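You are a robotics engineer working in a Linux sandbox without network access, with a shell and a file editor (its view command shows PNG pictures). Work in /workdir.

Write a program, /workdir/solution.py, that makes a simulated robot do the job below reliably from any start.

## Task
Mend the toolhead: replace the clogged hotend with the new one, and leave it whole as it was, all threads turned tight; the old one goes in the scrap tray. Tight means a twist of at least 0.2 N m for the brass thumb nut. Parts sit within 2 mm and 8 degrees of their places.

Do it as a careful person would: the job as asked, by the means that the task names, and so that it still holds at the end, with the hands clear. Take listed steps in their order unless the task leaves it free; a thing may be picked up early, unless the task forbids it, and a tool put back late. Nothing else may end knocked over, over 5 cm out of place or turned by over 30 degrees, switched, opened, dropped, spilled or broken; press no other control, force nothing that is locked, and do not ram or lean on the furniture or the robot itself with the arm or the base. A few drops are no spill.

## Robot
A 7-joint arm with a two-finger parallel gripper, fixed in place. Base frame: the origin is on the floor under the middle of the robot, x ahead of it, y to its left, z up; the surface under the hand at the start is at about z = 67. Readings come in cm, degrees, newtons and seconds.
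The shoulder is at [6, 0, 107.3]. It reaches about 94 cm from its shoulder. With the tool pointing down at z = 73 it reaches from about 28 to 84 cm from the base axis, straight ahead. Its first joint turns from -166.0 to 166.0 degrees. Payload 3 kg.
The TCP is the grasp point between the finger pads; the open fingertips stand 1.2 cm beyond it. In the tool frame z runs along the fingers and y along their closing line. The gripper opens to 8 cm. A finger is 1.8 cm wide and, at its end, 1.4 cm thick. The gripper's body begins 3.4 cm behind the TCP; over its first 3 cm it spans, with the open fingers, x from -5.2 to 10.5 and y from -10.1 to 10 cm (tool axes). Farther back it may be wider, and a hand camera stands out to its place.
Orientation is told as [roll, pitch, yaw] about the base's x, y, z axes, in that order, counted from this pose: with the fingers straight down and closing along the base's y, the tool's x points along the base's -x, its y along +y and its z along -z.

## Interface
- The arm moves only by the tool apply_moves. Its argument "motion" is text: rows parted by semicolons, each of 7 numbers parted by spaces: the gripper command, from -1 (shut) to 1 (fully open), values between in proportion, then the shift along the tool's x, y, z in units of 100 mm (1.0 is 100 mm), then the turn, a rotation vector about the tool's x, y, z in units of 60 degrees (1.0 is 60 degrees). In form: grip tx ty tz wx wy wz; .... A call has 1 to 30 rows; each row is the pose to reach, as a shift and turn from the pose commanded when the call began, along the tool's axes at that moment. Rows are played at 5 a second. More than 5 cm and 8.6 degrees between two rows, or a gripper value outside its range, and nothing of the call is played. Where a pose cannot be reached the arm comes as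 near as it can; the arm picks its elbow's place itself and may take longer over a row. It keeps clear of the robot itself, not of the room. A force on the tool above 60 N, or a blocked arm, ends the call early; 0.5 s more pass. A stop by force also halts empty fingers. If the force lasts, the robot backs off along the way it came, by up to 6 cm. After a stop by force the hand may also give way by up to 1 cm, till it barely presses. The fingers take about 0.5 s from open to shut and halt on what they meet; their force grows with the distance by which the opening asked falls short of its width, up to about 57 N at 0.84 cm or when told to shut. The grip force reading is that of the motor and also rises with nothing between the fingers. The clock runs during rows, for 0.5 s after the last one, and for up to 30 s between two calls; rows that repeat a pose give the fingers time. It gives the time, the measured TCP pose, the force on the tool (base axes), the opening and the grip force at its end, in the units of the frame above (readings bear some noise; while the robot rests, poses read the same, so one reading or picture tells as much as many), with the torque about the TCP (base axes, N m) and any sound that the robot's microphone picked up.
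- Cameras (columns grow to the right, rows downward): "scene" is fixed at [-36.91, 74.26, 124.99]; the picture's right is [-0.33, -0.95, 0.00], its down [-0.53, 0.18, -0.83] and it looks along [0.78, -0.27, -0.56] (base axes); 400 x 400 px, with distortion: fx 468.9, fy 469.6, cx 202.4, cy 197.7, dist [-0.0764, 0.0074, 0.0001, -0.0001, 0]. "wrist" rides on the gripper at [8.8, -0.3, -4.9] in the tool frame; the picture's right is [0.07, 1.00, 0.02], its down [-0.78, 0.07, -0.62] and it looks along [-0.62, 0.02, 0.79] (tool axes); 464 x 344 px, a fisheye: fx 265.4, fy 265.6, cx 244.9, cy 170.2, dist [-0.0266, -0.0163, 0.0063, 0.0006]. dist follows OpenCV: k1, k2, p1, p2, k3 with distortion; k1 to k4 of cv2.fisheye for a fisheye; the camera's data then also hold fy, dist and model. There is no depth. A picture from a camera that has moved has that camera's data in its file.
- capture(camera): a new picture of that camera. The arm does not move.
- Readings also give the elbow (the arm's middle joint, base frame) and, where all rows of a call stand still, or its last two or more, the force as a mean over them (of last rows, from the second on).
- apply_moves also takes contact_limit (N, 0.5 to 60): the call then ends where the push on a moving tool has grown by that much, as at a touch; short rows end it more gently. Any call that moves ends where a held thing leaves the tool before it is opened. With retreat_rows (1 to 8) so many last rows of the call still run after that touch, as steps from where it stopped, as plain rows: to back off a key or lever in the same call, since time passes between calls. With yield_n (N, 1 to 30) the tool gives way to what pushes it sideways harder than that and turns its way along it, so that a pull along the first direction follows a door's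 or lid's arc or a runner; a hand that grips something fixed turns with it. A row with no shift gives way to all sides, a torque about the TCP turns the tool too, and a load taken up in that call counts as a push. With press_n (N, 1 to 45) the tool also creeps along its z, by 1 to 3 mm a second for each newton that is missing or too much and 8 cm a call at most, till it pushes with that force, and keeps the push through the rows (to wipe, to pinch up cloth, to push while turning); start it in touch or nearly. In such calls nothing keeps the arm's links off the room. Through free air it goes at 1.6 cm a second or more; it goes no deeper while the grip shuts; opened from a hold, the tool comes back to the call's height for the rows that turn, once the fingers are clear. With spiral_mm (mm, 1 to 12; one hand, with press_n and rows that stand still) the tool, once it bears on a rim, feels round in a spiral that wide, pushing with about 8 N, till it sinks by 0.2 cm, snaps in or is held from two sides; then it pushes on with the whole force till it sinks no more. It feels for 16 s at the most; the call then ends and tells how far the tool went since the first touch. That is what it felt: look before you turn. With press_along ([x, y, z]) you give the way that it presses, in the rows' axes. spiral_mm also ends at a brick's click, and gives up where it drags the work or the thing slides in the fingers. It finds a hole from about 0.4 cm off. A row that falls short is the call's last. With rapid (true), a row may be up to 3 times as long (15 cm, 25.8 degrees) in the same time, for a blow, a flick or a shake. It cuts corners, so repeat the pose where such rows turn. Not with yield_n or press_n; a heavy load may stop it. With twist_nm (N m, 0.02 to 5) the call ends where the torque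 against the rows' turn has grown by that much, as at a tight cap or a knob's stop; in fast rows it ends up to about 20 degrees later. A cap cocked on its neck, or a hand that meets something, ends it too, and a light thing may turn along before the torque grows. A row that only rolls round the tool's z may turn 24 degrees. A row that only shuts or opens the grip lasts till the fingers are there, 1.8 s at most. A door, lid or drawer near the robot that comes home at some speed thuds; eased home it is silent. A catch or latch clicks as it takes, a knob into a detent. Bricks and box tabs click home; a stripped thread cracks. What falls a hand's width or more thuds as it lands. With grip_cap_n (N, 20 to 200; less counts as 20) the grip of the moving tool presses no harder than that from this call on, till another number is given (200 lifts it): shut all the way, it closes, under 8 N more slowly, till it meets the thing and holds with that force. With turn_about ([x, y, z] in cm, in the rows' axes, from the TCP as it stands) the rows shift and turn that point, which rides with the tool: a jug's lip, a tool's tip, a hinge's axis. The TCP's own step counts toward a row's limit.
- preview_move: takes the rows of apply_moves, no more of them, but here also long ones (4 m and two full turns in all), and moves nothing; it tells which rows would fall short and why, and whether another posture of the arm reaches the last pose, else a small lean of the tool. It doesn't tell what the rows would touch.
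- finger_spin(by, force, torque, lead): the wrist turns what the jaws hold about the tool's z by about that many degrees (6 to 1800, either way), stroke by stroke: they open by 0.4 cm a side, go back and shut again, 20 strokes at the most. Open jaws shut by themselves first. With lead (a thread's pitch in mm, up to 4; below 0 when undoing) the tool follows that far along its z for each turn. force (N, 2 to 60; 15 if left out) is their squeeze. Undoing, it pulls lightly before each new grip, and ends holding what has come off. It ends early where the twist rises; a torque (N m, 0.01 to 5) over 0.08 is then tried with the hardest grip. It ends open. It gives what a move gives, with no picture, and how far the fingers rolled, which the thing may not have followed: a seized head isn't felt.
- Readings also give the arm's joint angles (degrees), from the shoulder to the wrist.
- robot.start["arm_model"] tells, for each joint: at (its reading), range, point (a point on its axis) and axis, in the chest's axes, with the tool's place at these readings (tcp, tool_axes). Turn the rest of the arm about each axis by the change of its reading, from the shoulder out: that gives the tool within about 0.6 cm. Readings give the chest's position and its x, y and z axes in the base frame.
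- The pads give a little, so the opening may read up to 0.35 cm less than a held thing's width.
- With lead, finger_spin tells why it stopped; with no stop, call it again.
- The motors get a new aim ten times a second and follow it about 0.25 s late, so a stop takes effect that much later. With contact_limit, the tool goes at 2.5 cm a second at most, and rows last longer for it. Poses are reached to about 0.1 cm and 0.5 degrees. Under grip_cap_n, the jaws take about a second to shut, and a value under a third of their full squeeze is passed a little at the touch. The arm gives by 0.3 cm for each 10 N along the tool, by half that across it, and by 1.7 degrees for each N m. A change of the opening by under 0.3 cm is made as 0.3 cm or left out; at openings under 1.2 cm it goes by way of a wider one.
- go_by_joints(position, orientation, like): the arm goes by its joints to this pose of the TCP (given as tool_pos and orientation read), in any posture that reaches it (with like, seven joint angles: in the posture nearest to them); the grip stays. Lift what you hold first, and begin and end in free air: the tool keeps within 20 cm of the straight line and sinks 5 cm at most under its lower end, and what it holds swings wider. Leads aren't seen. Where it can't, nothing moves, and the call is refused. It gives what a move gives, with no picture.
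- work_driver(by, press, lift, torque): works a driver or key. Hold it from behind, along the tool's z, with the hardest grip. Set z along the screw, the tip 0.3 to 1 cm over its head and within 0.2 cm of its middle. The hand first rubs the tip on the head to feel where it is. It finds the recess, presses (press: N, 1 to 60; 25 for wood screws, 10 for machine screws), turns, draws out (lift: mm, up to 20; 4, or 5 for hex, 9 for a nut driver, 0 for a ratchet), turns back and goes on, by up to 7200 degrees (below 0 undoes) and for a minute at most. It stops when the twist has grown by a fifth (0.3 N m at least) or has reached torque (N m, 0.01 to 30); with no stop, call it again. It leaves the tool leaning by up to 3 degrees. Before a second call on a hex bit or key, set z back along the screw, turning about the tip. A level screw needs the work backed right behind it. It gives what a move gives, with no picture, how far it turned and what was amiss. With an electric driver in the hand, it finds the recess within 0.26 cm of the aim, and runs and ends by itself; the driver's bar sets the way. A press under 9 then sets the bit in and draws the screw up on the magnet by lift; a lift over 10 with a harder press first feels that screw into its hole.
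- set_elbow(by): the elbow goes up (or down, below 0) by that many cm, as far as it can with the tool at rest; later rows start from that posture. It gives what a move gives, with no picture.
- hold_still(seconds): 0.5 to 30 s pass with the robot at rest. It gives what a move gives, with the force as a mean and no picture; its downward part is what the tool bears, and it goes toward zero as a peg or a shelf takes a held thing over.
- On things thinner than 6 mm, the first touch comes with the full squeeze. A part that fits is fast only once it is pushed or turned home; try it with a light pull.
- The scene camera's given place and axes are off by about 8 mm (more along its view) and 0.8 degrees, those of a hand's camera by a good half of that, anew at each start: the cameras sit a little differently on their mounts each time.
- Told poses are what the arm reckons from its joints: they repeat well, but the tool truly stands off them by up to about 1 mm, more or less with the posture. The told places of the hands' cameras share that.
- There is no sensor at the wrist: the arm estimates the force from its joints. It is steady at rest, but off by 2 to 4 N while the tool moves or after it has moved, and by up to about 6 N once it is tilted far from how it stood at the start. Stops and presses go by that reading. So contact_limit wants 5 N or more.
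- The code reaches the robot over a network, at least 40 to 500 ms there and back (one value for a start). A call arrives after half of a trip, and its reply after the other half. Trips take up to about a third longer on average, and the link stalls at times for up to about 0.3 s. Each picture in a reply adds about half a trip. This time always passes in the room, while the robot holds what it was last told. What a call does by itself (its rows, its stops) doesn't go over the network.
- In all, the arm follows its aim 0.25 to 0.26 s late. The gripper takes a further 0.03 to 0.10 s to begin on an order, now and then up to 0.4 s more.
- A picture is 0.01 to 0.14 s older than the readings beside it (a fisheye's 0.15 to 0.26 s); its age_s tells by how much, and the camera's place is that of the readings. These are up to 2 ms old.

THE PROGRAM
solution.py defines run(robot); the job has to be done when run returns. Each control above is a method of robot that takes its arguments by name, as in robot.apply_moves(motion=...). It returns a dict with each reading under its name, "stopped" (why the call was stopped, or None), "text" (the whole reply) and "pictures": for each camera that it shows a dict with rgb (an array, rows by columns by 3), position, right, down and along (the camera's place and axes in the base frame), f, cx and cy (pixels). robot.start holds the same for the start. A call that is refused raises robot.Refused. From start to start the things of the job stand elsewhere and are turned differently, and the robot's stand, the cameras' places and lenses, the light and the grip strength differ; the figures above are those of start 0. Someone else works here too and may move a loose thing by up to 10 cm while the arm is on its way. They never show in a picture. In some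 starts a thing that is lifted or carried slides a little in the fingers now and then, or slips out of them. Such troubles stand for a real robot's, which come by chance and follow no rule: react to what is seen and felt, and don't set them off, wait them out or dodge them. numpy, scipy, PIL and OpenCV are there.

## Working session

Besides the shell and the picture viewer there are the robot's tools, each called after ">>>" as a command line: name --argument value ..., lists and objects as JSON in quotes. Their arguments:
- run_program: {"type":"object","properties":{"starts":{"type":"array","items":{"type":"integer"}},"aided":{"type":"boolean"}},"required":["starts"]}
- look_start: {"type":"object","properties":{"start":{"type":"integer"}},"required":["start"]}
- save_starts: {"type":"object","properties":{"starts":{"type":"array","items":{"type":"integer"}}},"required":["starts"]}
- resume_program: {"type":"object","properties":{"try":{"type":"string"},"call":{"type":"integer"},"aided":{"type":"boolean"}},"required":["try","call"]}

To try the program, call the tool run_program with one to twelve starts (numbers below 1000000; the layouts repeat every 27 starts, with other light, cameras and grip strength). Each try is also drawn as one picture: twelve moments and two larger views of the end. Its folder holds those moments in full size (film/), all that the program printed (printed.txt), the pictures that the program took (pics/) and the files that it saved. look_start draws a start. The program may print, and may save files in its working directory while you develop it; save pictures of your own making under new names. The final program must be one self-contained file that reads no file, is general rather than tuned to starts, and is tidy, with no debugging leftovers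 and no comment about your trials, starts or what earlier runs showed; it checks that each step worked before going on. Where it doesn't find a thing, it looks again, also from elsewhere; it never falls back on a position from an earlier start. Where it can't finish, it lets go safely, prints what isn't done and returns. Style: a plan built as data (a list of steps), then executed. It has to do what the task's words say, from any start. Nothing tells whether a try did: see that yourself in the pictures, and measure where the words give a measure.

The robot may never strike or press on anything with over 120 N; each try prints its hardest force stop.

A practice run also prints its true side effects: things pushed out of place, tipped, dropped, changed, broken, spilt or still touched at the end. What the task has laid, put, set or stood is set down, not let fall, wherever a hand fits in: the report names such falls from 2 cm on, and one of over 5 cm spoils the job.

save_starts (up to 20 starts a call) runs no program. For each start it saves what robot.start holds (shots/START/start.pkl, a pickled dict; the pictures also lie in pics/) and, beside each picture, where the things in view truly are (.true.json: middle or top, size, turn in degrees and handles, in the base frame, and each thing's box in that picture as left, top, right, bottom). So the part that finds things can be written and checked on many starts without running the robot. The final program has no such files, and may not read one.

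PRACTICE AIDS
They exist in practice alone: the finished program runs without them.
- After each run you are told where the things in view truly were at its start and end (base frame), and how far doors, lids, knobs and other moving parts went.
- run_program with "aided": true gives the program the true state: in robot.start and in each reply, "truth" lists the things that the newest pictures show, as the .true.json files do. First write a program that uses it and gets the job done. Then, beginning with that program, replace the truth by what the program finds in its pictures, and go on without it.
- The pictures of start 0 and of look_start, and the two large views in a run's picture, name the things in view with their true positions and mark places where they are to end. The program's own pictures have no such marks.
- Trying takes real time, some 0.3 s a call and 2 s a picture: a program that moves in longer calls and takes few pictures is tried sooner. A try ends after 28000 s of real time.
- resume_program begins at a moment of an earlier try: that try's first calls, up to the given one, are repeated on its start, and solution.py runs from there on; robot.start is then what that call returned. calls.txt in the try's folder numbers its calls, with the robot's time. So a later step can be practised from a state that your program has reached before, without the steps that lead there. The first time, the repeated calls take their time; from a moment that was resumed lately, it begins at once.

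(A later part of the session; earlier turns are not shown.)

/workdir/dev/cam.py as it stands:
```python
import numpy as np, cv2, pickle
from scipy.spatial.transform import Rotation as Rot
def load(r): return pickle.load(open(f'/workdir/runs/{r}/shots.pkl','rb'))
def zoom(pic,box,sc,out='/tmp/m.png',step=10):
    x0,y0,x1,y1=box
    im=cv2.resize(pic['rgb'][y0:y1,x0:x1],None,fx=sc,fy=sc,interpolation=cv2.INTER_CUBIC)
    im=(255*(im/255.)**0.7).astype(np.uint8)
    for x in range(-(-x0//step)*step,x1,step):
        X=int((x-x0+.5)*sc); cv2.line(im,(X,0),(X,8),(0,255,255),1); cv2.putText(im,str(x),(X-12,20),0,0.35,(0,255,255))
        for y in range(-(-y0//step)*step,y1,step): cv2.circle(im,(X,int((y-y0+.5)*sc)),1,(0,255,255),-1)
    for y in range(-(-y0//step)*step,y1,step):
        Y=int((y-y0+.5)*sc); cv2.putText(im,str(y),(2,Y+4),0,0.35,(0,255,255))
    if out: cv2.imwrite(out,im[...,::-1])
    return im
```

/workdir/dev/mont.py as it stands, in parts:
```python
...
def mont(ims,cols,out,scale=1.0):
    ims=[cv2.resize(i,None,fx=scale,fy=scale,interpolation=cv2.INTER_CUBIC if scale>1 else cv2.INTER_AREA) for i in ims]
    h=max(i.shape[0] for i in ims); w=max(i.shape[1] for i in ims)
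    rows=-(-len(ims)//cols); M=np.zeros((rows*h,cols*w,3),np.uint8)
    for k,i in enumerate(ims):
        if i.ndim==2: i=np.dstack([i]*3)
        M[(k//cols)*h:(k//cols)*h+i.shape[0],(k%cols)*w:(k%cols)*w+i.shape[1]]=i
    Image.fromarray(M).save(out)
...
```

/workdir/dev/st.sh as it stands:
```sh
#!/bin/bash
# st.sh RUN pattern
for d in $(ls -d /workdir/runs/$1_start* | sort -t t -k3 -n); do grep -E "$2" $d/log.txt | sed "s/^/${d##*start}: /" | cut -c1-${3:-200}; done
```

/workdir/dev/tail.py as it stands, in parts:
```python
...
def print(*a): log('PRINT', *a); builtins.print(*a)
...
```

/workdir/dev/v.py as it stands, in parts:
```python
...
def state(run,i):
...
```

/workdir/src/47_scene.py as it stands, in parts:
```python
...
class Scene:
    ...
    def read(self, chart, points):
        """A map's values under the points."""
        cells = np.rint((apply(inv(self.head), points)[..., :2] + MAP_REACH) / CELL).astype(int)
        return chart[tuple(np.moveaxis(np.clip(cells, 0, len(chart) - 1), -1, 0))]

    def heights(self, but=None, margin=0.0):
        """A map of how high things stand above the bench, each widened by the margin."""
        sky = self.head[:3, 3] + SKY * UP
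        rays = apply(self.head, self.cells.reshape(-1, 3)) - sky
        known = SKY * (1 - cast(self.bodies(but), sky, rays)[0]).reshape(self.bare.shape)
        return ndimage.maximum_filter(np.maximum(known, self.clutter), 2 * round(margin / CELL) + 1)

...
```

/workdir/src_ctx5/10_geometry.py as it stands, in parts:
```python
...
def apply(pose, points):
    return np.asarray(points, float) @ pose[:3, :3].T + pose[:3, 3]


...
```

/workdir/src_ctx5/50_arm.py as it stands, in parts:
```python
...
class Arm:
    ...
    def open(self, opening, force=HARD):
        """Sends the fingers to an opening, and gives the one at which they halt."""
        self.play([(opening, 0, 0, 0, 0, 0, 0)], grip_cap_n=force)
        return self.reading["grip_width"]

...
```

```bash
cd /workdir && awk '/===== fit the new hotend/{f=1} /===== put the shroud/{f=0} f' runs/032_start546/log.txt | grep -v "refine" | cut -c1-250 | head -90
```

```text
 378.1 ===== fit the new hotend
 384.1     . 181 apply [ 12.27 -23.75   8.84] 0.2 [0.5 0.1] F [-1.2, 2.7, -1.2] T -0.04 w 7.96 0.00 [ 54  39  -4 114   6  28   5]  
 385.4     . 182 hold_ [ 12.34 -23.85   8.85] 0.0 [0.3 0. ] F [-0.9, 1.4, -1.0] T -0.10 w 7.96 0.00 [ 54  39  -4 114   6  28   5]  
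 385.4 shot 28
 385.4   est new hotend [ 10.48 -24.     0.81] yaw 53.41 tilt 0.89
 385.4 grip new hotend -23.13 -0.05 (array([ 0.,  0., -1.]), array([0. , 0. , 0.6]), np.float64(1.2), array([0.  , 0.89, 0.  ]))
 392.4     . 184 apply [ 10.74 -23.68   4.69] 53.9 [0.  0.7] F [0.6, 2.9, -1.6] T 0.07 w 3.20 0.10 [ 44  43   5 114 -10  24 -36]  
 393.8     . 185 hold_ [ 10.73 -23.68   4.72] 53.8 [0.  0.7] F [0.8, 2.7, -1.6] T 0.04 w 3.20 0.10 [ 44  43   5 114 -10  24 -36]  
 393.8 shot 29
 393.8   est new hotend [ 10.44 -23.99   0.93] yaw 53.39 tilt 0.68
 393.8 grip new hotend -23.13 -0.16 (array([ 0.,  0., -1.]), array([0. , 0. , 0.6]), np.float64(1.2), array([-0.  ,  0.68,  0.  ]))
 396.8     . 187 apply [ 10.7  -23.72   3.89] 53.8 [0.  0.7] F [-0.1, 1.5, -0.8] T 0.13 w 3.20 0.10 [ 44  44   5 114 -10  23 -36]  
 397.8     . 188 apply [ 10.65 -23.74   3.35] 53.8 [0.1 0.7] F [0.4, 2.0, -0.9] T 0.03 w 3.20 0.00 [ 44  45   5 114 -10  22 -36]  
 399.9     . 189 apply [ 10.68 -23.76   1.35] 53.8 [0.  0.7] F [0.7, 2.1, -1.0] T 0.02 w 3.20 0.10 [ 45  48   4 112 -11  21 -36]  
 401.0     . 190 apply [ 10.67 -23.76   1.36] 53.8 [0.  0.7] F [0.6, 2.1, -1.1] T 0.03 w 3.20 0.10 [ 45  48   4 112 -11  21 -36]  
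 402.4     . 191 apply [ 10.63 -23.76   4.34] 53.8 [0.1 0.7] F [-0.4, 1.1, -1.5] T 0.07 w 3.20 0.00 [ 45  43   4 114  -9  23 -37]  
 402.4 PRINT fit the new hotend: the fingers have not got hold of the new hotend
 402.4 ===== fit the new hotend
 405.5     . 192 apply [ 12.17 -23.74   8.82] 0.2 [ 0.3 -0.1] F [0.0, 1.7, -1.8] T 0.03 w 8.00 0.00 [ 54  38  -4 114   6  27   5]  
 406.8     . 193 hold_ [ 12.17 -23.76   8.81] 0.4 [ 0.3 -0.1] F [0.1, 2.0, -2.1] T 0.03 w 8.00 0.10 [ 54  38  -4 114   6  27   5]  
 406.8 shot 30
 406.8   est new hotend [ 10.44 -23.98   0.91] yaw 53.99 tilt 0.45
 406.8 grip new hotend 36.88 -0.15 (array([ 0.,  0., -1.]), array([0. , 0. , 0.6]), np.float64(1.2), array([ 0.  ,  0.45, -0.  ]))
 413.6     . 195 apply [ 10.64 -23.77   4.81] 54.4 [0.  0.2] F [-0.7, 0.3, -2.3] T 0.03 w 3.20 0.10 [ 45  43   5 115  -9  23 -38]  
 415.0     . 196 hold_ [ 10.65 -23.74   4.82] 54.2 [0.  0.2] F [-0.6, 0.9, -1.9] T 0.03 w 3.20 0.00 [ 45  43   5 115  -9  23 -38]  
 415.0 shot 31
 415.0   est new hotend [ 10.4  -23.99   0.87] yaw 53.90 tilt 2.67
 415.0 grip new hotend 36.88 -0.07 (array([ 0.,  0., -1.]), array([0. , 0. , 0.6]), np.float64(1.2), array([-0.  ,  2.67,  0.  ]))
 417.9     . 198 apply [ 10.73 -23.68   3.78] 54.2 [0.2 2.6] F [-0.5, 3.1, -0.2] T -0.01 w 3.20 0.00 [ 46  44   3 113 -10  25 -36]  
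 419.2     . 199 apply [ 10.71 -23.61   3.31] 54.2 [0.1 2.5] F [0.4, 2.3, -1.4] T 0.02 w 3.20 0.10 [ 46  45   3 113 -10  25 -36]  
 421.1     . 200 apply [ 10.63 -23.67   1.31] 54.2 [0.1 2.5] F [-0.5, 1.3, -1.3] T -0.02 w 3.20 0.00 [ 47  48   3 111 -10  23 -36]  
 422.1     . 201 apply [ 10.63 -23.7    1.33] 54.2 [0.1 2.5] F [-0.4, 1.3, -1.4] T -0.01 w 3.20 0.10 [ 47  48   3 111 -10  23 -36]  
 423.5     . 202 apply [ 10.74 -23.61   4.27] 54.2 [0.1 2.6] F [-0.2, 1.8, -2.0] T -0.04 w 3.20 0.00 [ 46  44   4 113 -10  25 -36]  
 423.5 PRINT fit the new hotend: the fingers have not got hold of the new hotend
 423.5 ===== fit the new hotend
 426.6     . 203 apply [ 12.07 -23.67   8.85] 0.0 [ 0.3 -0.1] F [-1.3, 1.2, -1.9] T 0.07 w 8.00 0.10 [ 54  38  -4 114   6  27   6]  
 427.9     . 204 hold_ [ 12.08 -23.72   8.86] 0.2 [ 0.2 -0.1] F [-0.7, 1.4, -2.0] T 0.08 w 8.00 0.10 [ 54  38  -4 114   6  27   6]  
 427.9 shot 32
 427.9   est new hotend [ 10.45 -24.02   0.89] yaw 53.88 tilt 0.88
 427.9 grip new hotend 96.88 -0.12 (array([ 0.,  0., -1.]), array([0. , 0. , 0.6]), np.float64(1.2), array([ 0.  ,  0.88, -0.  ]))
 434.7     . 206 apply [ 10.71 -23.72   4.75] 54.3 [-0.1  0.5] F [-0.6, 1.7, -1.5] T 0.03 w 3.08 0.00 [ 45  43   5 115 -10  23 -37]  
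 436.1     . 207 hold_ [ 10.71 -23.72   4.78] 54.1 [-0.1  0.4] F [-0.6, 1.7, -1.6] T 0.04 w 3.08 0.10 [ 45  43   5 115  -9  23 -37]  
 436.1 shot 33
 436.1   est new hotend [ 10.39 -24.02   0.91] yaw 53.82 tilt 2.90
 436.1 grip new hotend 96.88 -0.11 (array([ 0.,  0., -1.]), array([0. , 0. , 0.6]), np.float64(1.2), array([-0. ,  2.9,  0. ]))
 439.0     . 209 apply [ 10.7  -23.62   3.89] 54.0 [-0.1  2.5] F [-1.0, 1.5, -1.8] T 0.02 w 3.08 0.00 [ 46  44   4 113 -10  25 -36]  
 440.0     . 210 apply [ 10.65 -23.68   3.3 ] 54.1 [-0.1  2.5] F [-1.3, 3.1, -1.1] T 0.14 w 3.08 0.00 [ 46  45   3 113 -10  24 -36]  
 441.9     . 211 apply [ 10.66 -23.69   1.35] 54.1 [-0.1  2.5] F [-0.8, 1.8, -0.5] T -0.02 w 3.08 0.10 [ 47  48   3 111 -11  23 -36]  
 442.9     . 212 apply [ 10.65 -23.69   1.36] 54.1 [-0.1  2.5] F [-0.9, 1.8, -0.6] T -0.02 w 3.08 0.20 [ 47  48   3 111 -11  23 -36]  
 444.3     . 213 apply [ 10.67 -23.67   4.33] 54.1 [-0.1  2.5] F [-0.6, 1.2, -3.1] T 0.07 w 3.08 0.10 [ 46  44   4 113 -10  25 -36]  
 444.3 PRINT fit the new hotend: the fingers have not got hold of the new hotend
 444.3 ===== fit the new hotend
 447.4     . 214 apply [ 12.07 -23.83   8.87] 0.1 [ 0.3 -0.1] F [-0.6, 1.3, -1.1] T 0.06 w 8.00 0.00 [ 55  38  -4 114   7  27   5]  
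 448.7     . 215 hold_ [ 12.07 -23.81   8.86] 0.4 [ 0.3 -0.1] F [-0.6, 1.1, -1.1] T 0.08 w 8.00 0.10 [ 55  38  -4 114   7  27   5]  
 448.7 shot 34
 448.7   est new hotend [ 10.43 -24.01   0.91] yaw 53.76 tilt 0.47
 448.7 grip new hotend 101.89 -0.15 (array([ 0.,  0., -1.]), array([-0.65,  0.  ,  0.6 ]), np.float64(1.2), array([-0.  ,  0.47,  0.  ]))
 455.6     . 217 apply [ 10.23 -24.22   4.86] 54.1 [0.  0.3] F [0.6, 0.9, -2.2] T 0.06 w 3.20 0.20 [ 44  42   5 116 -10  22 -38]  
 457.0     . 218 hold_ [ 10.24 -24.23   4.87] 53.8 [0.  0.3] F [0.7, 0.8, -2.0] T 0.06 w 3.20 0.10 [ 44  42   5 116 -10  22 -37]  
 457.0 shot 35
 457.0   est new hotend [ 10.37 -24.01   0.9 ] yaw 54.04 tilt 2.76
 457.0 grip new hotend 101.89 -0.13 (array([ 0.,  0., -1.]), array([-0.65,  0.  ,  0.6 ]), np.float64(1.2), array([0.  , 2.76, 0.  ]))
 460.0     . 220 apply [ 10.32 -24.24   3.95] 54.4 [0.1 2.6] F [0.8, 1.8, -1.6] T 0.19 w 3.20 0.00 [ 46  44   4 114 -11  25 -36]  
 461.2     . 221 apply [ 10.27 -24.2    3.3 ] 54.3 [0.1 2.6] F [0.6, 0.9, -0.9] T 0.09 w 3.20 0.00 [ 46  45   4 114 -11  24 -36]  
 463.0     . 222 apply [ 10.2  -24.21   1.36] 54.3 [0.1 2.6] F [1.4, 1.7, -1.3] T 0.02 w 3.20 0.00 [ 46  47   3 112 -11  22 -36]  
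 464.0     . 223 apply [ 10.18 -24.22   1.34] 54.3 [0.1 2.6] F [1.4, 1.7, -1.4] T 0.01 w 3.20 0.00 [ 46  47   3 112 -11  22 -36]  
 465.3     . 224 apply [ 10.24 -24.16   4.31] 54.3 [0.1 2.6] F [-0.2, 2.3, -1.6] T 0.00 w 3.20 0.00 [ 45  43   4 114 -11  25 -36]  
 465.3 PRINT fit the new hotend: the fingers have not got hold of the new hotend
 465.3 ===== fit the new hotend
 468.1     . 225 apply [ 12.11 -23.72   8.91] -0.2 [0.4 0.1] F [-0.4, 1.1, -2.2] T 0.07 w 8.00 0.10 [ 54  38  -4 114   6  28   6]  
 469.5     . 226 hold_ [ 12.05 -23.79   8.83] 0.0 [0.4 0.1] F [0.0, 0.6, -2.0] T 0.09 w 8.00 0.20 [ 54  38  -4 114   6  28   5]  
 469.5 shot 36
 469.5   est new hotend [ 10.43 -23.99   0.9 ] yaw 54.11 tilt 0.88
 469.5 grip new hotend 111.88 -0.04 (array([ 0.41,  0.  , -0.91]), array([-0.55,  0.  ,  0.6 ]), np.float64(1.2), array([-0.  , 24.88,  0.  ]))
 476.4     . 228 apply [ 11.4  -22.73   4.66] 54.6 [ 0.3 24.7] F [1.7, 2.2, -1.4] T -0.12 w 3.06 0.00 [ 58  50  -3  96 -16  55 -28]  
 477.8     . 229 hold_ [ 11.41 -22.75   4.67] 54.4 [ 0.2 24.6] F [1.5, 2.0, -1.4] T -0.13 w 3.06 0.10 [ 58  50  -3  96 -16  54 -28]  
 477.8 shot 37
 477.8   est new hotend [ 10.4  -23.98   1.01] yaw 53.73 tilt 0.22
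 477.8 grip new hotend 111.87 -0.15 (array([ 0.41,  0.  , -0.91]), array([-0.55,  0.  ,  0.6 ]), np.float64(1.2), array([ 0.  , 24.22, -0.  ]))
 480.9     . 231 apply [ 11.12 -23.12   3.94] 53.9 [ 0.1 24.2] F [1.7, 1.7, -1.6] T -0.03 w 3.06 0.00 [ 57  51  -3  97 -16  53 -28]  
 482.1     . 232 apply [ 10.94 -23.22   3.46] 53.9 [ 0.1 24.1] F [0.4, 2.2, -2.1] T 0.06 w 3.06 0.10 [ 57  51  -3  97 -16  52 -27]  
 484.1     . 233 apply [ 10.52 -23.95   1.63] 53.9 [ 0.1 24.1] F [0.7, 2.0, -2.8] T 0.03 w 3.06 0.10 [ 57  53  -4  97 -16  50 -27]  
 485.2     . 234 apply [ 10.51 -23.94   1.64] 53.9 [ 0.1 24.2] F [0.7, 1.8, -2.8] T 0.03 w 3.06 0.00 [ 57  53  -4  97 -16  50 -27]  
 486.4     . 235 apply [ 11.13 -22.88   4.37] 53.9 [ 0.1 24.1] F [-0.3, 0.9, -3.6] T 0.01 w 3.06 0.00 [ 57  50  -3  97 -16  53 -27]  
 486.4 PRINT fit the new hotend: the fingers have not got hold of the new hotend
 486.4 ===== fit the new hotend
 489.3     . 236 apply [ 12.08 -23.8    8.87] -0.2 [0.3 0.1] F [0.1, 0.6, -2.0] T 0.02 w 8.00 0.00 [ 54  38  -4 114   5  28   6]  
 490.7     . 237 hold_ [ 12.09 -23.78   8.85] 0.1 [0.3 0.1] F [0.2, 0.7, -2.0] T 0.01 w 8.00 0.10 [ 54  38  -4 114   5  28   6]  
 490.7 shot 38
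 490.7   est new hotend [ 10.41 -23.98   0.99] yaw 53.71 tilt 0.04
```

View /workdir/runs/032_start546/film.png

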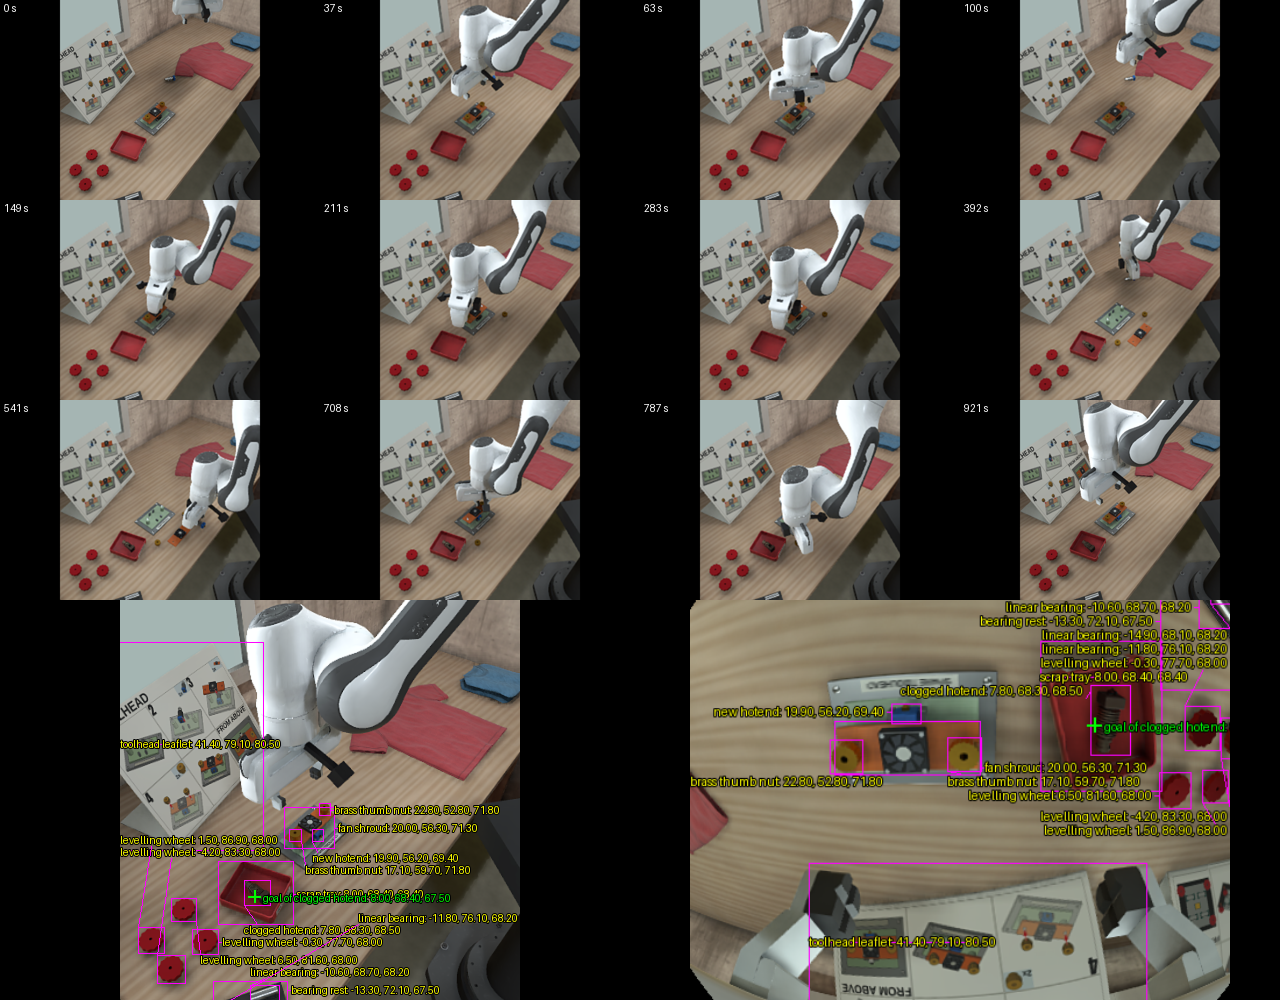

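```bash
cd /workdir && awk '/===== take off the shroud/{f=1} /===== fit the new/{f=0} f' runs/032_start546/log.txt | grep -v "refine" | cut -c1-420; head -5 runs/032_start546/calls.txt | cut -c1-300; sed -n 170,178p runs/032_start546/calls.txt | cut -c1-400
```

```text
 302.4 ===== take off the shroud
 304.9     . 134 apply [ 1.53  0.12 11.92] 0.2 [0.2 0.1] F [0.2, 2.8, -1.4] T 0.09 w 7.98 0.00 [ 80  34  -5 117   6  30  31]  
 306.2     . 135 hold_ [ 1.53  0.12 11.88] 0.2 [0.1 0. ] F [0.4, 2.7, -1.0] T 0.15 w 7.98 0.10 [ 80  34  -5 117   6  30  31]  
 306.2 shot 20
 306.2   est shroud [0.   0.   4.11] yaw -0.00 tilt 0.00
 306.2 grip shroud -23.28 -0.51 (array([ 0.,  0., -1.]), array([0.  , 0.  , 0.92]), np.float64(1.2000000000000002), array([0., 0., 0.]))
 310.0     . 137 apply [0.08 0.17 8.73] 0.2 [ 0.2 -0.1] F [0.0, 3.5, -1.7] T 0.00 w 4.78 0.10 [ 81  37  -4 118   6  25  32]  
 311.3     . 138 hold_ [0.09 0.14 8.73] 0.2 [0.1 0. ] F [0.4, 3.4, -2.0] T -0.03 w 4.78 0.00 [ 81  37  -4 118   6  25  32]  
 311.3 shot 21
 311.3   est shroud [0.   0.   4.11] yaw -0.00 tilt 0.00
 311.3 grip shroud -23.28 -0.51 (array([ 0.,  0., -1.]), array([0.  , 0.  , 0.92]), np.float64(1.2000000000000002), array([0., 0., 0.]))
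 313.4     . 140 apply [0.11 0.17 7.77] 0.1 [0.1 0. ] F [0.5, 2.1, -1.7] T 0.05 w 4.78 0.10 [ 80  38  -4 118   6  24  32]  
 314.4     . 141 apply [0.12 0.16 7.27] 0.1 [0.2 0. ] F [0.4, 1.3, -1.1] T 0.02 w 4.78 0.10 [ 80  39  -4 118   6  24  32]  
 316.3     . 142 apply [0.08 0.11 5.23] 0.1 [0.1 0. ] F [-0.5, 2.1, -0.9] T 0.14 w 4.78 0.00 [ 80  42  -3 116   6  22  32]  
 318.0     . 143 apply [0.09 0.04 5.25] 0.1 [0.1 0. ] F [1.0, -1.4, -0.9] T 0.15 w 3.54 18.40 [ 80  42  -3 116   6  22  32]  
 319.6     . 144 apply [0.09 0.05 5.25] 0.1 [0.  0.1] F [1.1, -1.6, -0.7] T 0.16 w 3.50 51.60 [ 80  42  -3 116   6  22  32]  
 321.2     . 145 apply [0.18 0.16 6.81] 0.1 [0.1 0. ] F [1.0, 2.4, -2.5] T -0.12 w 3.50 51.70 [ 80  39  -4 117   6  24  32]  
 322.6     . 146 hold_ [0.17 0.14 6.79] 0.1 [0.1 0. ] F [1.0, 2.4, -2.4] T -0.13 w 3.50 51.60 [ 80  39  -4 117   6  24  32]  
 322.6 shot 22
 322.6 in_hand shroud [ 0.03  0.   -0.03  0.19  0.1   0.03] 0.68 1.87
 322.6 in_hand shroud [ 0.03  0.   -0.03  0.2   0.17  0.03] 0.68 1.87
 322.6   est shroud [0.05 0.14 5.69] yaw 0.11 tilt 0.09
 326.2     . 148 apply [-12.81   0.08   2.94] 0.1 [0.1 0. ] F [0.7, 2.5, -2.2] T 0.11 w 3.50 51.90 [ 88  37  -2 134   7   8  39]  
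 327.4     . 149 apply [-12.77   0.06   2.24] 0.1 [0.1 0. ] F [-0.7, 2.2, -1.4] T -0.04 w 3.50 51.20 [ 88  38  -2 134   7   8  39]  
 329.2     . 150 apply [-12.76   0.15   1.85] 0.1 [0. 0.] F [1.4, 1.1, -1.1] T 0.02 w 3.50 51.50 [ 88  39  -2 134   7   8  39] stopped in row 5: the force on the tool changed by as much as was asked; the commanded pose now lies on the row's line, as far along as the tool got stopped in row 5: the force on the tool changed by as much as was asked; the commanded pose now lies on the row's line, as far along as the tool
 330.5     . 151 apply [-12.76   0.17   1.85] 0.1 [0.1 0. ] F [1.0, 0.9, -1.5] T 0.00 w 3.50 51.90 [ 88  39  -2 134   7   8  39] stopped in row 3: the force on the tool changed by as much as was asked; the commanded pose now lies on the row's line, as far along as the tool got stopped in row 3: the force on the tool changed by as much as was asked; the commanded pose now lies on the row's line, as far along as the to
 330.5 set_down shroud -0.00 -0.19 0.05
 332.2     . 152 apply [-12.75   0.16   1.84] 0.1 [0. 0.] F [1.1, 0.5, -1.4] T 0.02 w 4.51 0.00 [ 88  39  -2 134   7   8  39]  
 333.6     . 153 apply [-12.84   0.06   4.84] 0.1 [0. 0.] F [-0.3, 1.5, -2.2] T -0.01 w 4.51 0.00 [ 89  34  -2 136   7  10  40]  
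 333.6 ===== put the clogged hotend in the scrap tray
 335.9     . 154 apply [1.52 0.13 9.05] 0.2 [0.4 0.1] F [-0.1, 1.9, -1.0] T 0.01 w 8.00 0.00 [ 78  37  -3 116   5  27  31]  
 337.2     . 155 hold_ [1.52 0.1  9.05] 0.2 [0.5 0. ] F [-0.2, 1.8, -0.7] T 0.03 w 8.00 0.20 [ 78  37  -3 116   5  26  31]  
 337.2 shot 23
 337.2   est clogged hotend [-0.05  0.    2.28] yaw -0.00 tilt 0.00
 337.2 grip clogged hotend -23.28 -0.15 (array([ 0.,  0., -1.]), array([0. , 0. , 0.6]), np.float64(1.2), array([0., 0., 0.]))
 344.1     . 157 apply [0.01 0.18 6.47] 0.2 [ 0.5 -0.1] F [-1.0, 3.5, -2.1] T 0.05 w 3.20 0.10 [ 79  40  -2 117   5  23  32]  
 345.4     . 158 hold_ [0.04 0.12 6.52] 0.2 [0.5 0. ] F [-0.5, 3.4, -2.2] T 0.04 w 3.20 0.10 [ 79  40  -2 117   5  23  32]  
 345.4 shot 24
 345.4   est clogged hotend [-0.05  0.    2.28] yaw -0.00 tilt 0.00
 345.4 grip clogged hotend -23.28 -0.15 (array([ 0.,  0., -1.]), array([0. , 0. , 0.6]), np.float64(1.2), array([0., 0., 0.]))
 349.6     . 160 apply [0.04 0.15 5.35] 0.2 [0.5 0. ] F [-0.4, 2.2, -1.6] T -0.06 w 3.20 0.10 [ 79  41  -2 117   5  22  32]  
 350.8     . 161 apply [0.04 0.15 4.88] 0.2 [0.5 0. ] F [-0.6, 2.5, -1.5] T 0.01 w 3.20 0.00 [ 79  42  -2 116   5  22  32]  
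 352.8     . 162 apply [0.05 0.15 2.86] 0.2 [0.5 0. ] F [1.6, 1.7, -0.5] T 0.11 w 3.20 0.10 [ 79  45  -2 115   5  20  32]  
 354.5     . 163 apply [0.09 0.04 2.87] 0.1 [0.3 0. ] F [3.2, -1.5, 0.0] T 0.16 w 1.91 19.80 [ 79  45  -2 115   5  20  32]  
 356.0     . 164 apply [0.09 0.04 2.87] 0.0 [0.2 0.1] F [3.1, -1.4, -0.1] T 0.18 w 1.86 54.30 [ 79  45  -2 115   5  20  32]  
 357.7     . 165 apply [0.06 0.2  4.49] 0.0 [0.3 0. ] F [1.3, 2.3, -2.8] T -0.08 w 1.86 54.80 [ 79  43  -2 116   5  21  32]  
 358.8     . 166 apply [-0.01  0.13  6.47] 0.0 [0.3 0. ] F [0.5, 2.0, -2.8] T 0.09 w 1.86 53.80 [ 79  40  -2 117   5  23  32]  
 361.6     . 167 apply [ 0.05 17.02  5.71] 0.0 [0.3 0. ] F [-0.1, 1.0, -3.8] T -0.13 w 1.86 53.60 [89 54 -2 88  3 37 45]  
 362.9     . 168 hold_ [ 0.04 16.99  5.68] 0.0 [0.3 0. ] F [0.0, 0.9, -3.9] T -0.11 w 1.86 54.10 [89 54 -2 88  3 37 45]  
 362.9 shot 25
 362.9 unmoved [2.88]
 364.7     . 170 hold_ [ 0.04 16.99  5.68] 0.0 [0.3 0. ] F [0.0, 1.2, -3.8] T -0.09 w 1.86 54.70 [89 54 -2 88  3 37 45]  
 364.7 shot 26
 364.7 in_hand clogged hotend [-0.15  0.01 -0.04  0.08  0.08  0.01] 0.61 1.98
 364.7 in_hand clogged hotend [ 0.14  0.01  0.11 -0.04  3.2  -0.  ] 0.60 1.98
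 364.7   est clogged hotend [ 0.05 17.    5.13] yaw 0.03 tilt 0.03
 367.4     . 172 apply [-1.47 16.94  3.22] 0.0 [0.3 0. ] F [-0.6, 0.7, -1.5] T 0.04 w 1.86 53.60 [91 56 -3 89  5 34 45]  
 368.7     . 173 apply [-1.42 16.96  2.53] 0.0 [0.3 0. ] F [-1.0, 3.4, -1.3] T 0.10 w 1.86 53.80 [91 57 -3 89  5 34 45]  
 370.9     . 174 apply [-1.36 17.    1.96] 0.0 [0.3 0. ] F [-1.0, 2.3, -1.0] T 0.01 w 1.86 54.80 [91 58 -3 88  5 34 45] stopped in row 6: the force on the tool changed by as much as was asked; the commanded pose now lies on the row's line, as far along as the tool got stopped in row 6: the force on the tool changed by as much as was asked; the commanded pose now lies on the row's line, as far along as the tool got
 372.4     . 175 apply [-1.39 17.01  1.96] 0.0 [0.3 0. ] F [-1.4, 1.7, -1.9] T 0.00 w 1.86 54.40 [91 58 -3 88  5 34 45] stopped in row 4: the force on the tool changed by as much as was asked; the commanded pose now lies on the row's line, as far along as the tool got stopped in row 4: the force on the tool changed by as much as was asked; the commanded pose now lies on the row's line, as far along as the tool got
 372.4 set_down clogged hotend 0.02 -0.28 0.04
 373.7     . 176 apply [-1.47 16.96  1.95] 0.0 [0.3 0. ] F [-1.2, 1.5, -1.8] T 0.06 w 2.88 0.00 [91 58 -3 88  5 34 45]  
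 374.9     . 177 apply [-1.5  16.9   4.88] 0.0 [0.3 0. ] F [-1.3, 1.5, -2.9] T 0.11 w 2.88 0.10 [91 54 -3 91  4 35 45]  
 376.8     . 178 apply [ 0.08 17.18  8.94] 0.1 [0.2 0.1] F [1.0, 1.5, -2.9] T 0.00 w 7.96 0.10 [90 51 -3 90  4 40 45]  
 378.1     . 179 hold_ [ 0.11 17.22  8.97] 0.0 [0.3 0. ] F [1.2, 1.5, -2.8] T -0.01 w 7.96 0.00 [90 51 -3 90  4 40 45]  
 378.1 shot 27
 378.1   est clogged hotend [-1.42 16.99  1.32] yaw 0.30 tilt 0.54
1 0.9 s apply_moves
2 2.9 s go_by_joints
3 4.2 s hold_still
4 4.5 s capture
5 7.5 s go_by_joints
170 364.7 s hold_still
171 365.1 s capture
172 367.4 s apply_moves
173 368.7 s apply_moves
174 370.9 s apply_moves
175 372.4 s apply_moves
176 373.7 s apply_moves
177 374.9 s apply_moves
178 376.8 s apply_moves
```

```bash
cd /workdir && grep -E "grip new|PRINT|set_down" runs/032_start544/log.txt | cut -c1-220; cat > /tmp/t2.py <<'EOF'
exec(open('/workdir/dev/v.py').read())
run='032_start544'
v,sc=state(run,28)
h=sc.heights()
im=cv2.applyColorMap(np.uint8(np.clip(h/12,0,1)*255),cv2.COLORMAP_JET)[::-1,::-1,::-1]
im=cv2.resize(im,None,fx=2,fy=2,interpolation=cv2.INTER_NEAREST)
ims=[im]+[cv2.resize(np.uint8(state(run,i)[0].rgb),None,fx=1.5,fy=1.5) for i in (11,12,28)]
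mont(ims,2,'/tmp/m.png')
for y in (-10,-5,0,5,10): print(y,[round(float(sc.read(sc.clutter,apply(sc.head,[x,y,0]))),1) for x in range(8,24,2)])
EOF
python /tmp/t2.py
```

```text
 136.9 set_down right nut -0.19 -0.06 0.08
 223.1 set_down left nut -0.06 0.08 0.09
 248.4 set_down shroud -0.03 0.17 0.06
 280.1 set_down clogged hotend -0.12 -0.03 0.06
 309.8 grip new hotend 311.36 0.04 (array([ 0.2 , -0.17, -0.96]), array([-2.13, -0.  ,  0.71]), np.float64(0.6000000000000001), array([-10.08,  12.19,  -0.  ]))
 318.2 grip new hotend 222.79 -0.01 (array([ 0.2 ,  0.17, -0.96]), array([ 2.13, -0.  ,  1.61]), np.float64(0.6000000000000001), array([10.05, 10.15,  0.  ]))
 322.1 PRINT fit the new hotend: the arm has not got where it was sent
 324.7 PRINT fit the new hotend: the arm has not got where it was sent
 328.3 grip new hotend 608.63 0.20 (array([ 0.  , -0.09, -1.  ]), array([-2.18,  0.  ,  1.16]), np.float64(0.6000000000000001), array([-5.  ,  1.06,  0.  ]))
 336.5 grip new hotend 426.05 0.08 (array([ 0.56,  0.31, -0.77]), array([ 1.21, -0.  ,  2.44]), np.float64(0.6000000000000001), array([19.08, 33.11,  0.  ]))
 340.4 PRINT fit the new hotend: the arm has not got where it was sent
 344.8 grip new hotend 630.77 0.21 (array([ 0.  , -0.09, -1.  ]), array([-2.18,  0.  ,  1.16]), np.float64(0.6000000000000001), array([-5.  ,  0.58,  0.  ]))
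 353.0 grip new hotend 465.71 0.22 (array([ 0.  , -0.09, -1.  ]), array([0.  , 0.  , 1.16]), np.float64(0.6000000000000001), array([-5.  ,  0.43,  0.  ]))
 587.5 PRINT The right nut is tightened to about 0.47 N m.
 717.5 PRINT The left nut is tightened to about 0.56 N m.
 721.0 PRINT The toolhead is mended.
-10 [0.0, 0.0, 0.0, 0.0, 1.5, 4.5, 7.5, 10.5]
-5 [0.0, 0.0, 0.0, 0.0, 0.0, 2.2, 5.2, 8.2]
0 [0.0, 0.0, 0.0, 0.0, 0.0, 0.0, 3.0, 6.0]
5 [0.0, 0.0, 0.0, 0.0, 0.0, 0.0, 0.8, 3.8]
10 [0.0, 0.0, 0.0, 0.0, 0.0, 0.0, 0.0, 1.5]
```

View /tmp/m.png

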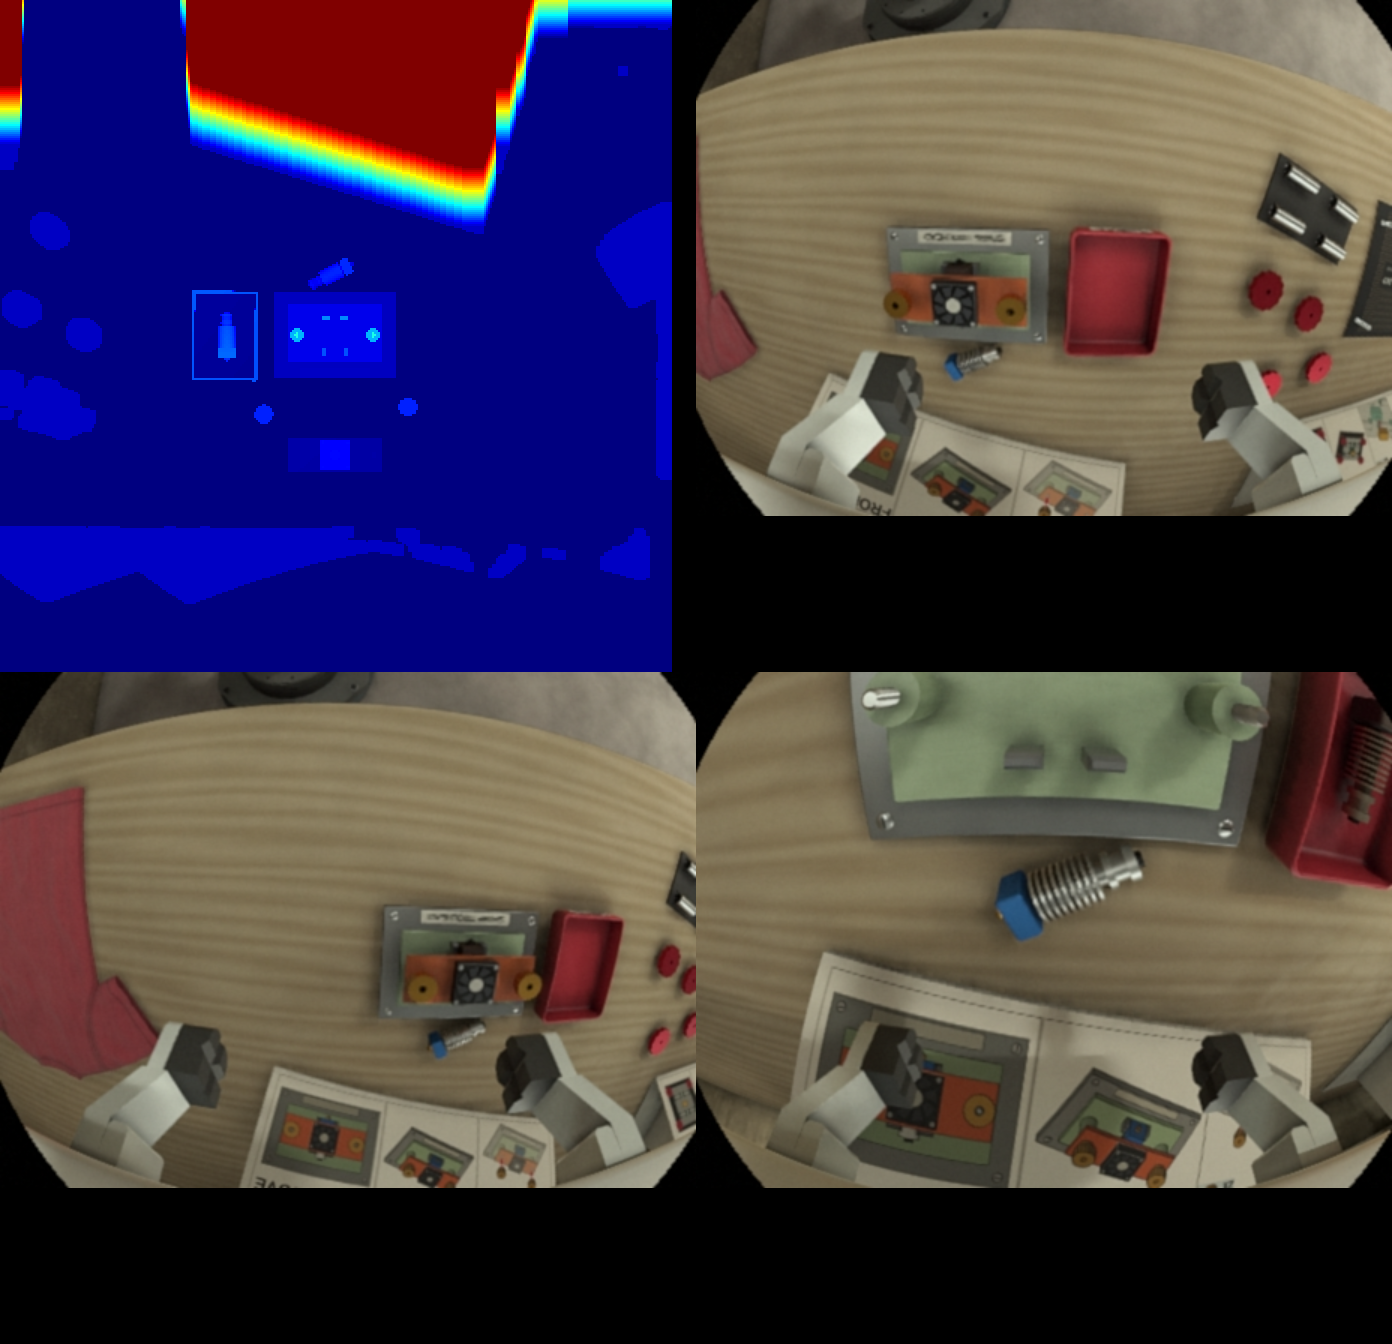

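```bash
cd /workdir && dev/st.sh 032 "tight " 260 | grep -v PRINT; grep -h "left the tool" -B4 -A2 runs/032_start548/log.txt runs/032_start550/log.txt | cut -c1-260
```

```text
540:  598.0 tight -0.16 0.41 [0.21 0.21 0.26 0.42 0.32 0.21 0.21 0.21 0.04 0.17 0.12 0.09 0.23 0.08 0.14 0.46 0.39 0.37 0.08 0.13 0.1  0.02 0.15 0.32] []
540:  771.0 tight -0.24 0.48 [0.28 0.32 0.17 0.25 0.29 0.21 0.2  0.44 0.54 0.43 0.47 0.45 0.41 0.2  0.15 0.18 0.16 0.46 0.37 0.46 0.43 0.32 0.35 0.43] []
541:  739.7 tight -0.02 0.56 [0.23 0.36 0.22 0.39 0.14 0.39 0.6  0.7 ] []
541:  907.4 tight 0.02 0.54 [0.16 0.56 0.68 0.39] []
542:  574.8 tight 0.11 0.41 [ 0.5   0.27  0.44  0.4   0.39  0.29  0.31  0.3  -0.07 -0.06  0.13  0.14  0.39  0.4   0.42  0.27  0.22  0.18  0.23  0.1  -0.06  0.12  0.2   0.39] []
542:  795.6 tight 0.10 0.40 [ 0.14  0.26  0.24  0.08 -0.23  0.15  0.3   0.31  0.39  0.48  0.29  0.33  0.16  0.27  0.2   0.21 -0.07 -0.07 -0.02  0.14  0.23  0.27  0.45  0.25] []
543:  576.1 tight 0.01 0.55 [0.45 0.47 0.18 0.28 0.09 0.15 0.44 0.58 0.63] []
543:  724.5 tight 0.03 0.53 [0.43 0.33 0.41 0.47 0.25 0.22 0.43 0.54 0.45 0.46 0.45 0.48 0.4  0.35 0.24 0.07 0.28 0.41 0.54 0.62] []
544:  585.0 tight -0.03 0.47 [0.12 0.15 0.24 0.38 0.42 0.38 0.52 0.51 0.4  0.48 0.28 0.29 0.13 0.18 0.31 0.43 0.51 0.36 0.3  0.36 0.32 0.31 0.29 0.13] []
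544:  715.1 tight -0.11 0.56 [0.49 0.36 0.58 0.58 0.49] []
545:  593.6 tight 0.02 0.40 [ 0.24  0.09  0.31  0.23  0.29  0.02  0.19  0.22  0.04  0.16  0.24  0.34  0.4   0.38  0.41  0.38  0.21 -0.08 -0.07  0.07  0.13  0.09  0.28  0.3 ] []
545:  770.7 tight -0.02 0.37 [0.15 0.14 0.14 0.12 0.17 0.19 0.32 0.31 0.27 0.37 0.29 0.31 0.21 0.19 0.12 0.02 0.06 0.09 0.26 0.32 0.44 0.35 0.25 0.25] []
546:  771.6 tight 0.03 0.58 [0.56 0.57 0.62] []
546:  912.6 tight -0.02 0.74 [0.69 0.71 0.82] []
547:  558.6 tight -0.02 0.56 [0.29 0.47 0.6  0.33 0.31 0.3  0.51 0.55 0.63] []
547:  800.8 tight -0.01 0.58 [0.41 0.39 0.41 0.55 0.51 0.4  0.49 0.61 0.65] []
548:  871.2 tight 0.04 0.33 [0.12 0.18 0.21 0.25 0.35 0.38 0.26 0.19 0.2  0.1  0.27 0.12 0.17 0.1  0.   0.15 0.28 0.38 0.26 0.23 0.31 0.27 0.07 0.04] []
548: 1056.4 tight -0.01 0.47 [ 0.27  0.13  0.15  0.15 -0.04  0.32  0.36  0.28  0.45  0.49  0.47  0.2   0.41  0.2   0.08  0.38  0.17  0.27  0.23  0.4   0.48  0.44  0.44  0.28] []
549:  641.9 tight 0.01 0.56 [0.27 0.1  0.03 0.2  0.45 0.3  0.47 0.39 0.61 0.66] []
549:  801.0 tight -0.01 0.61 [ 0.38  0.27 -0.02 -0.09 -0.08  0.29  0.37  0.62  0.56  0.66] []
550:  664.2 tight 0.10 0.57 [-0.01  0.04  0.17  0.19  0.42  0.41  0.51  0.31  0.56  0.33  0.45  0.33  0.41  0.3   0.34  0.07 -0.08 -0.01  0.06  0.22  0.33  0.56  0.6   0.54] []
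550:  812.9 tight 0.07 0.56 [0.31 0.42 0.6  0.49 0.59] []
551:  623.4 tight -0.01 0.54 [0.51 0.43 0.5  0.62 0.32 0.53 0.78] []
551:  762.0 tight -0.03 0.63 [0.72 0.64 0.55] []
 295.4 shot 18
 295.4 in_hand shroud [ 0.06 -0.02 -0.04 -0.07 -0.06 -0.02] 0.76 2.07
 295.4 in_hand shroud [ 0.07 -0.   -0.04  0.01 -5.26  0.04] 0.35 2.07
 295.4   est shroud [-0.04  0.07  5.7 ] yaw -0.05 tilt 0.07
 298.6     . 139 apply [-9.67  0.04  3.43] 0.0 [-0.1 -0.1] F [0.2, 2.2, -1.6] T -0.01 w 2.48 0.00 [ 60  50   7 112 -16  19  -9] stopped in row 7: the held thing left the tool; the commanded pose is now the measured one stopped in row 7: the held thing left the
 299.8     . 140 apply [-9.65  0.04  3.43] -0.1 [-0.1 -0.1] F [0.1, 2.2, -1.7] T -0.01 w 0.00 35.90 [ 60  50   7 112 -16  19  -9]  
 299.8 PRINT take off the shroud: the shroud has slipped out of the fingers
--
 524.0 shot 47
 524.0 in_hand right nut [ 0.06  0.01 -0.08 -0.21 -0.03 -0.  ] 0.91 2.82
 524.0 in_hand right nut [ 0.27  0.   -0.17  0.02 -1.21 -0.  ] 0.63 2.82
 524.0   est right nut [-8.86 -8.98  2.52] yaw -29.67 tilt 0.16
 528.8     . 283 apply [-2.48 -5.71  6.44] 88.9 [-0.1  0.4] F [-2.3, -0.4, 1.2] T 0.02 w 1.14 0.10 [ 42  60  27  91 -40  38 -89] stopped in row 17: the held thing left the tool; the commanded pose is now the measured one stopped in row 17: the held thing left 
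 530.0     . 284 apply [-2.48 -5.7   6.44] 89.0 [-0.1  0.4] F [-1.7, 1.6, -1.7] T 0.07 w 0.00 32.20 [ 42  60  27  91 -40  38 -89]  
 530.0 PRINT start the right nut: the right nut has slipped out of the fingers
--
 666.6 shot 64
 666.6 in_hand right nut [ 0.05 -0.   -0.01  0.13 -0.13 -0.  ] 0.95 2.80
 666.6 in_hand right nut [ 0.34 -0.01 -0.13  0.12 -1.13  0.  ] 0.78 2.80
 666.6   est right nut [-9.11 -8.9   2.46] yaw -29.97 tilt 0.56
 669.7     . 362 apply [-6.14 -7.53  4.75] 22.8 [0.2 0.9] F [-1.9, 1.1, -0.8] T 0.04 w 1.10 0.10 [ 68  54  -5  98   7  29 -53] stopped in row 9: the held thing left the tool; the commanded pose is now the measured one stopped in row 9: the held thing left the 
 670.9     . 363 apply [-6.15 -7.54  4.76] 23.0 [0.2 0.9] F [-1.0, 2.1, -0.4] T -0.05 w 0.00 35.30 [ 68  54  -5  98   7  29 -53]  
 670.9 PRINT start the right nut: the right nut has slipped out of the fingers
--
 381.1 shot 28
 381.1 in_hand new hotend [-0.03  0.   -0.05 -0.05 -0.03 -0.  ] 0.63 2.50
 381.1 in_hand new hotend [ 0.1  -0.01 -0.17  0.06  1.26 -0.03] 0.61 2.50
 381.1   est new hotend [  5.48 -16.37   2.76] yaw -172.52 tilt 0.11
 385.5     . 187 apply [ 2.6  -8.11  6.78] 93.0 [0.3 0.1] F [-0.5, 0.2, 0.0] T 0.04 w 1.25 0.00 [-29  24   0 136   0  20 -75] stopped in row 14: the held thing left the tool; the commanded pose is now the measured one stopped in row 14: the held thing left the
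 386.8     . 188 apply [ 2.61 -8.1   6.78] 93.0 [0.3 0.1] F [-0.2, 0.2, 0.5] T 0.04 w 0.00 51.10 [-29  24   0 136   0  20 -75]  
 386.8 PRINT fit the new hotend: the new hotend has slipped out of the fingers
```

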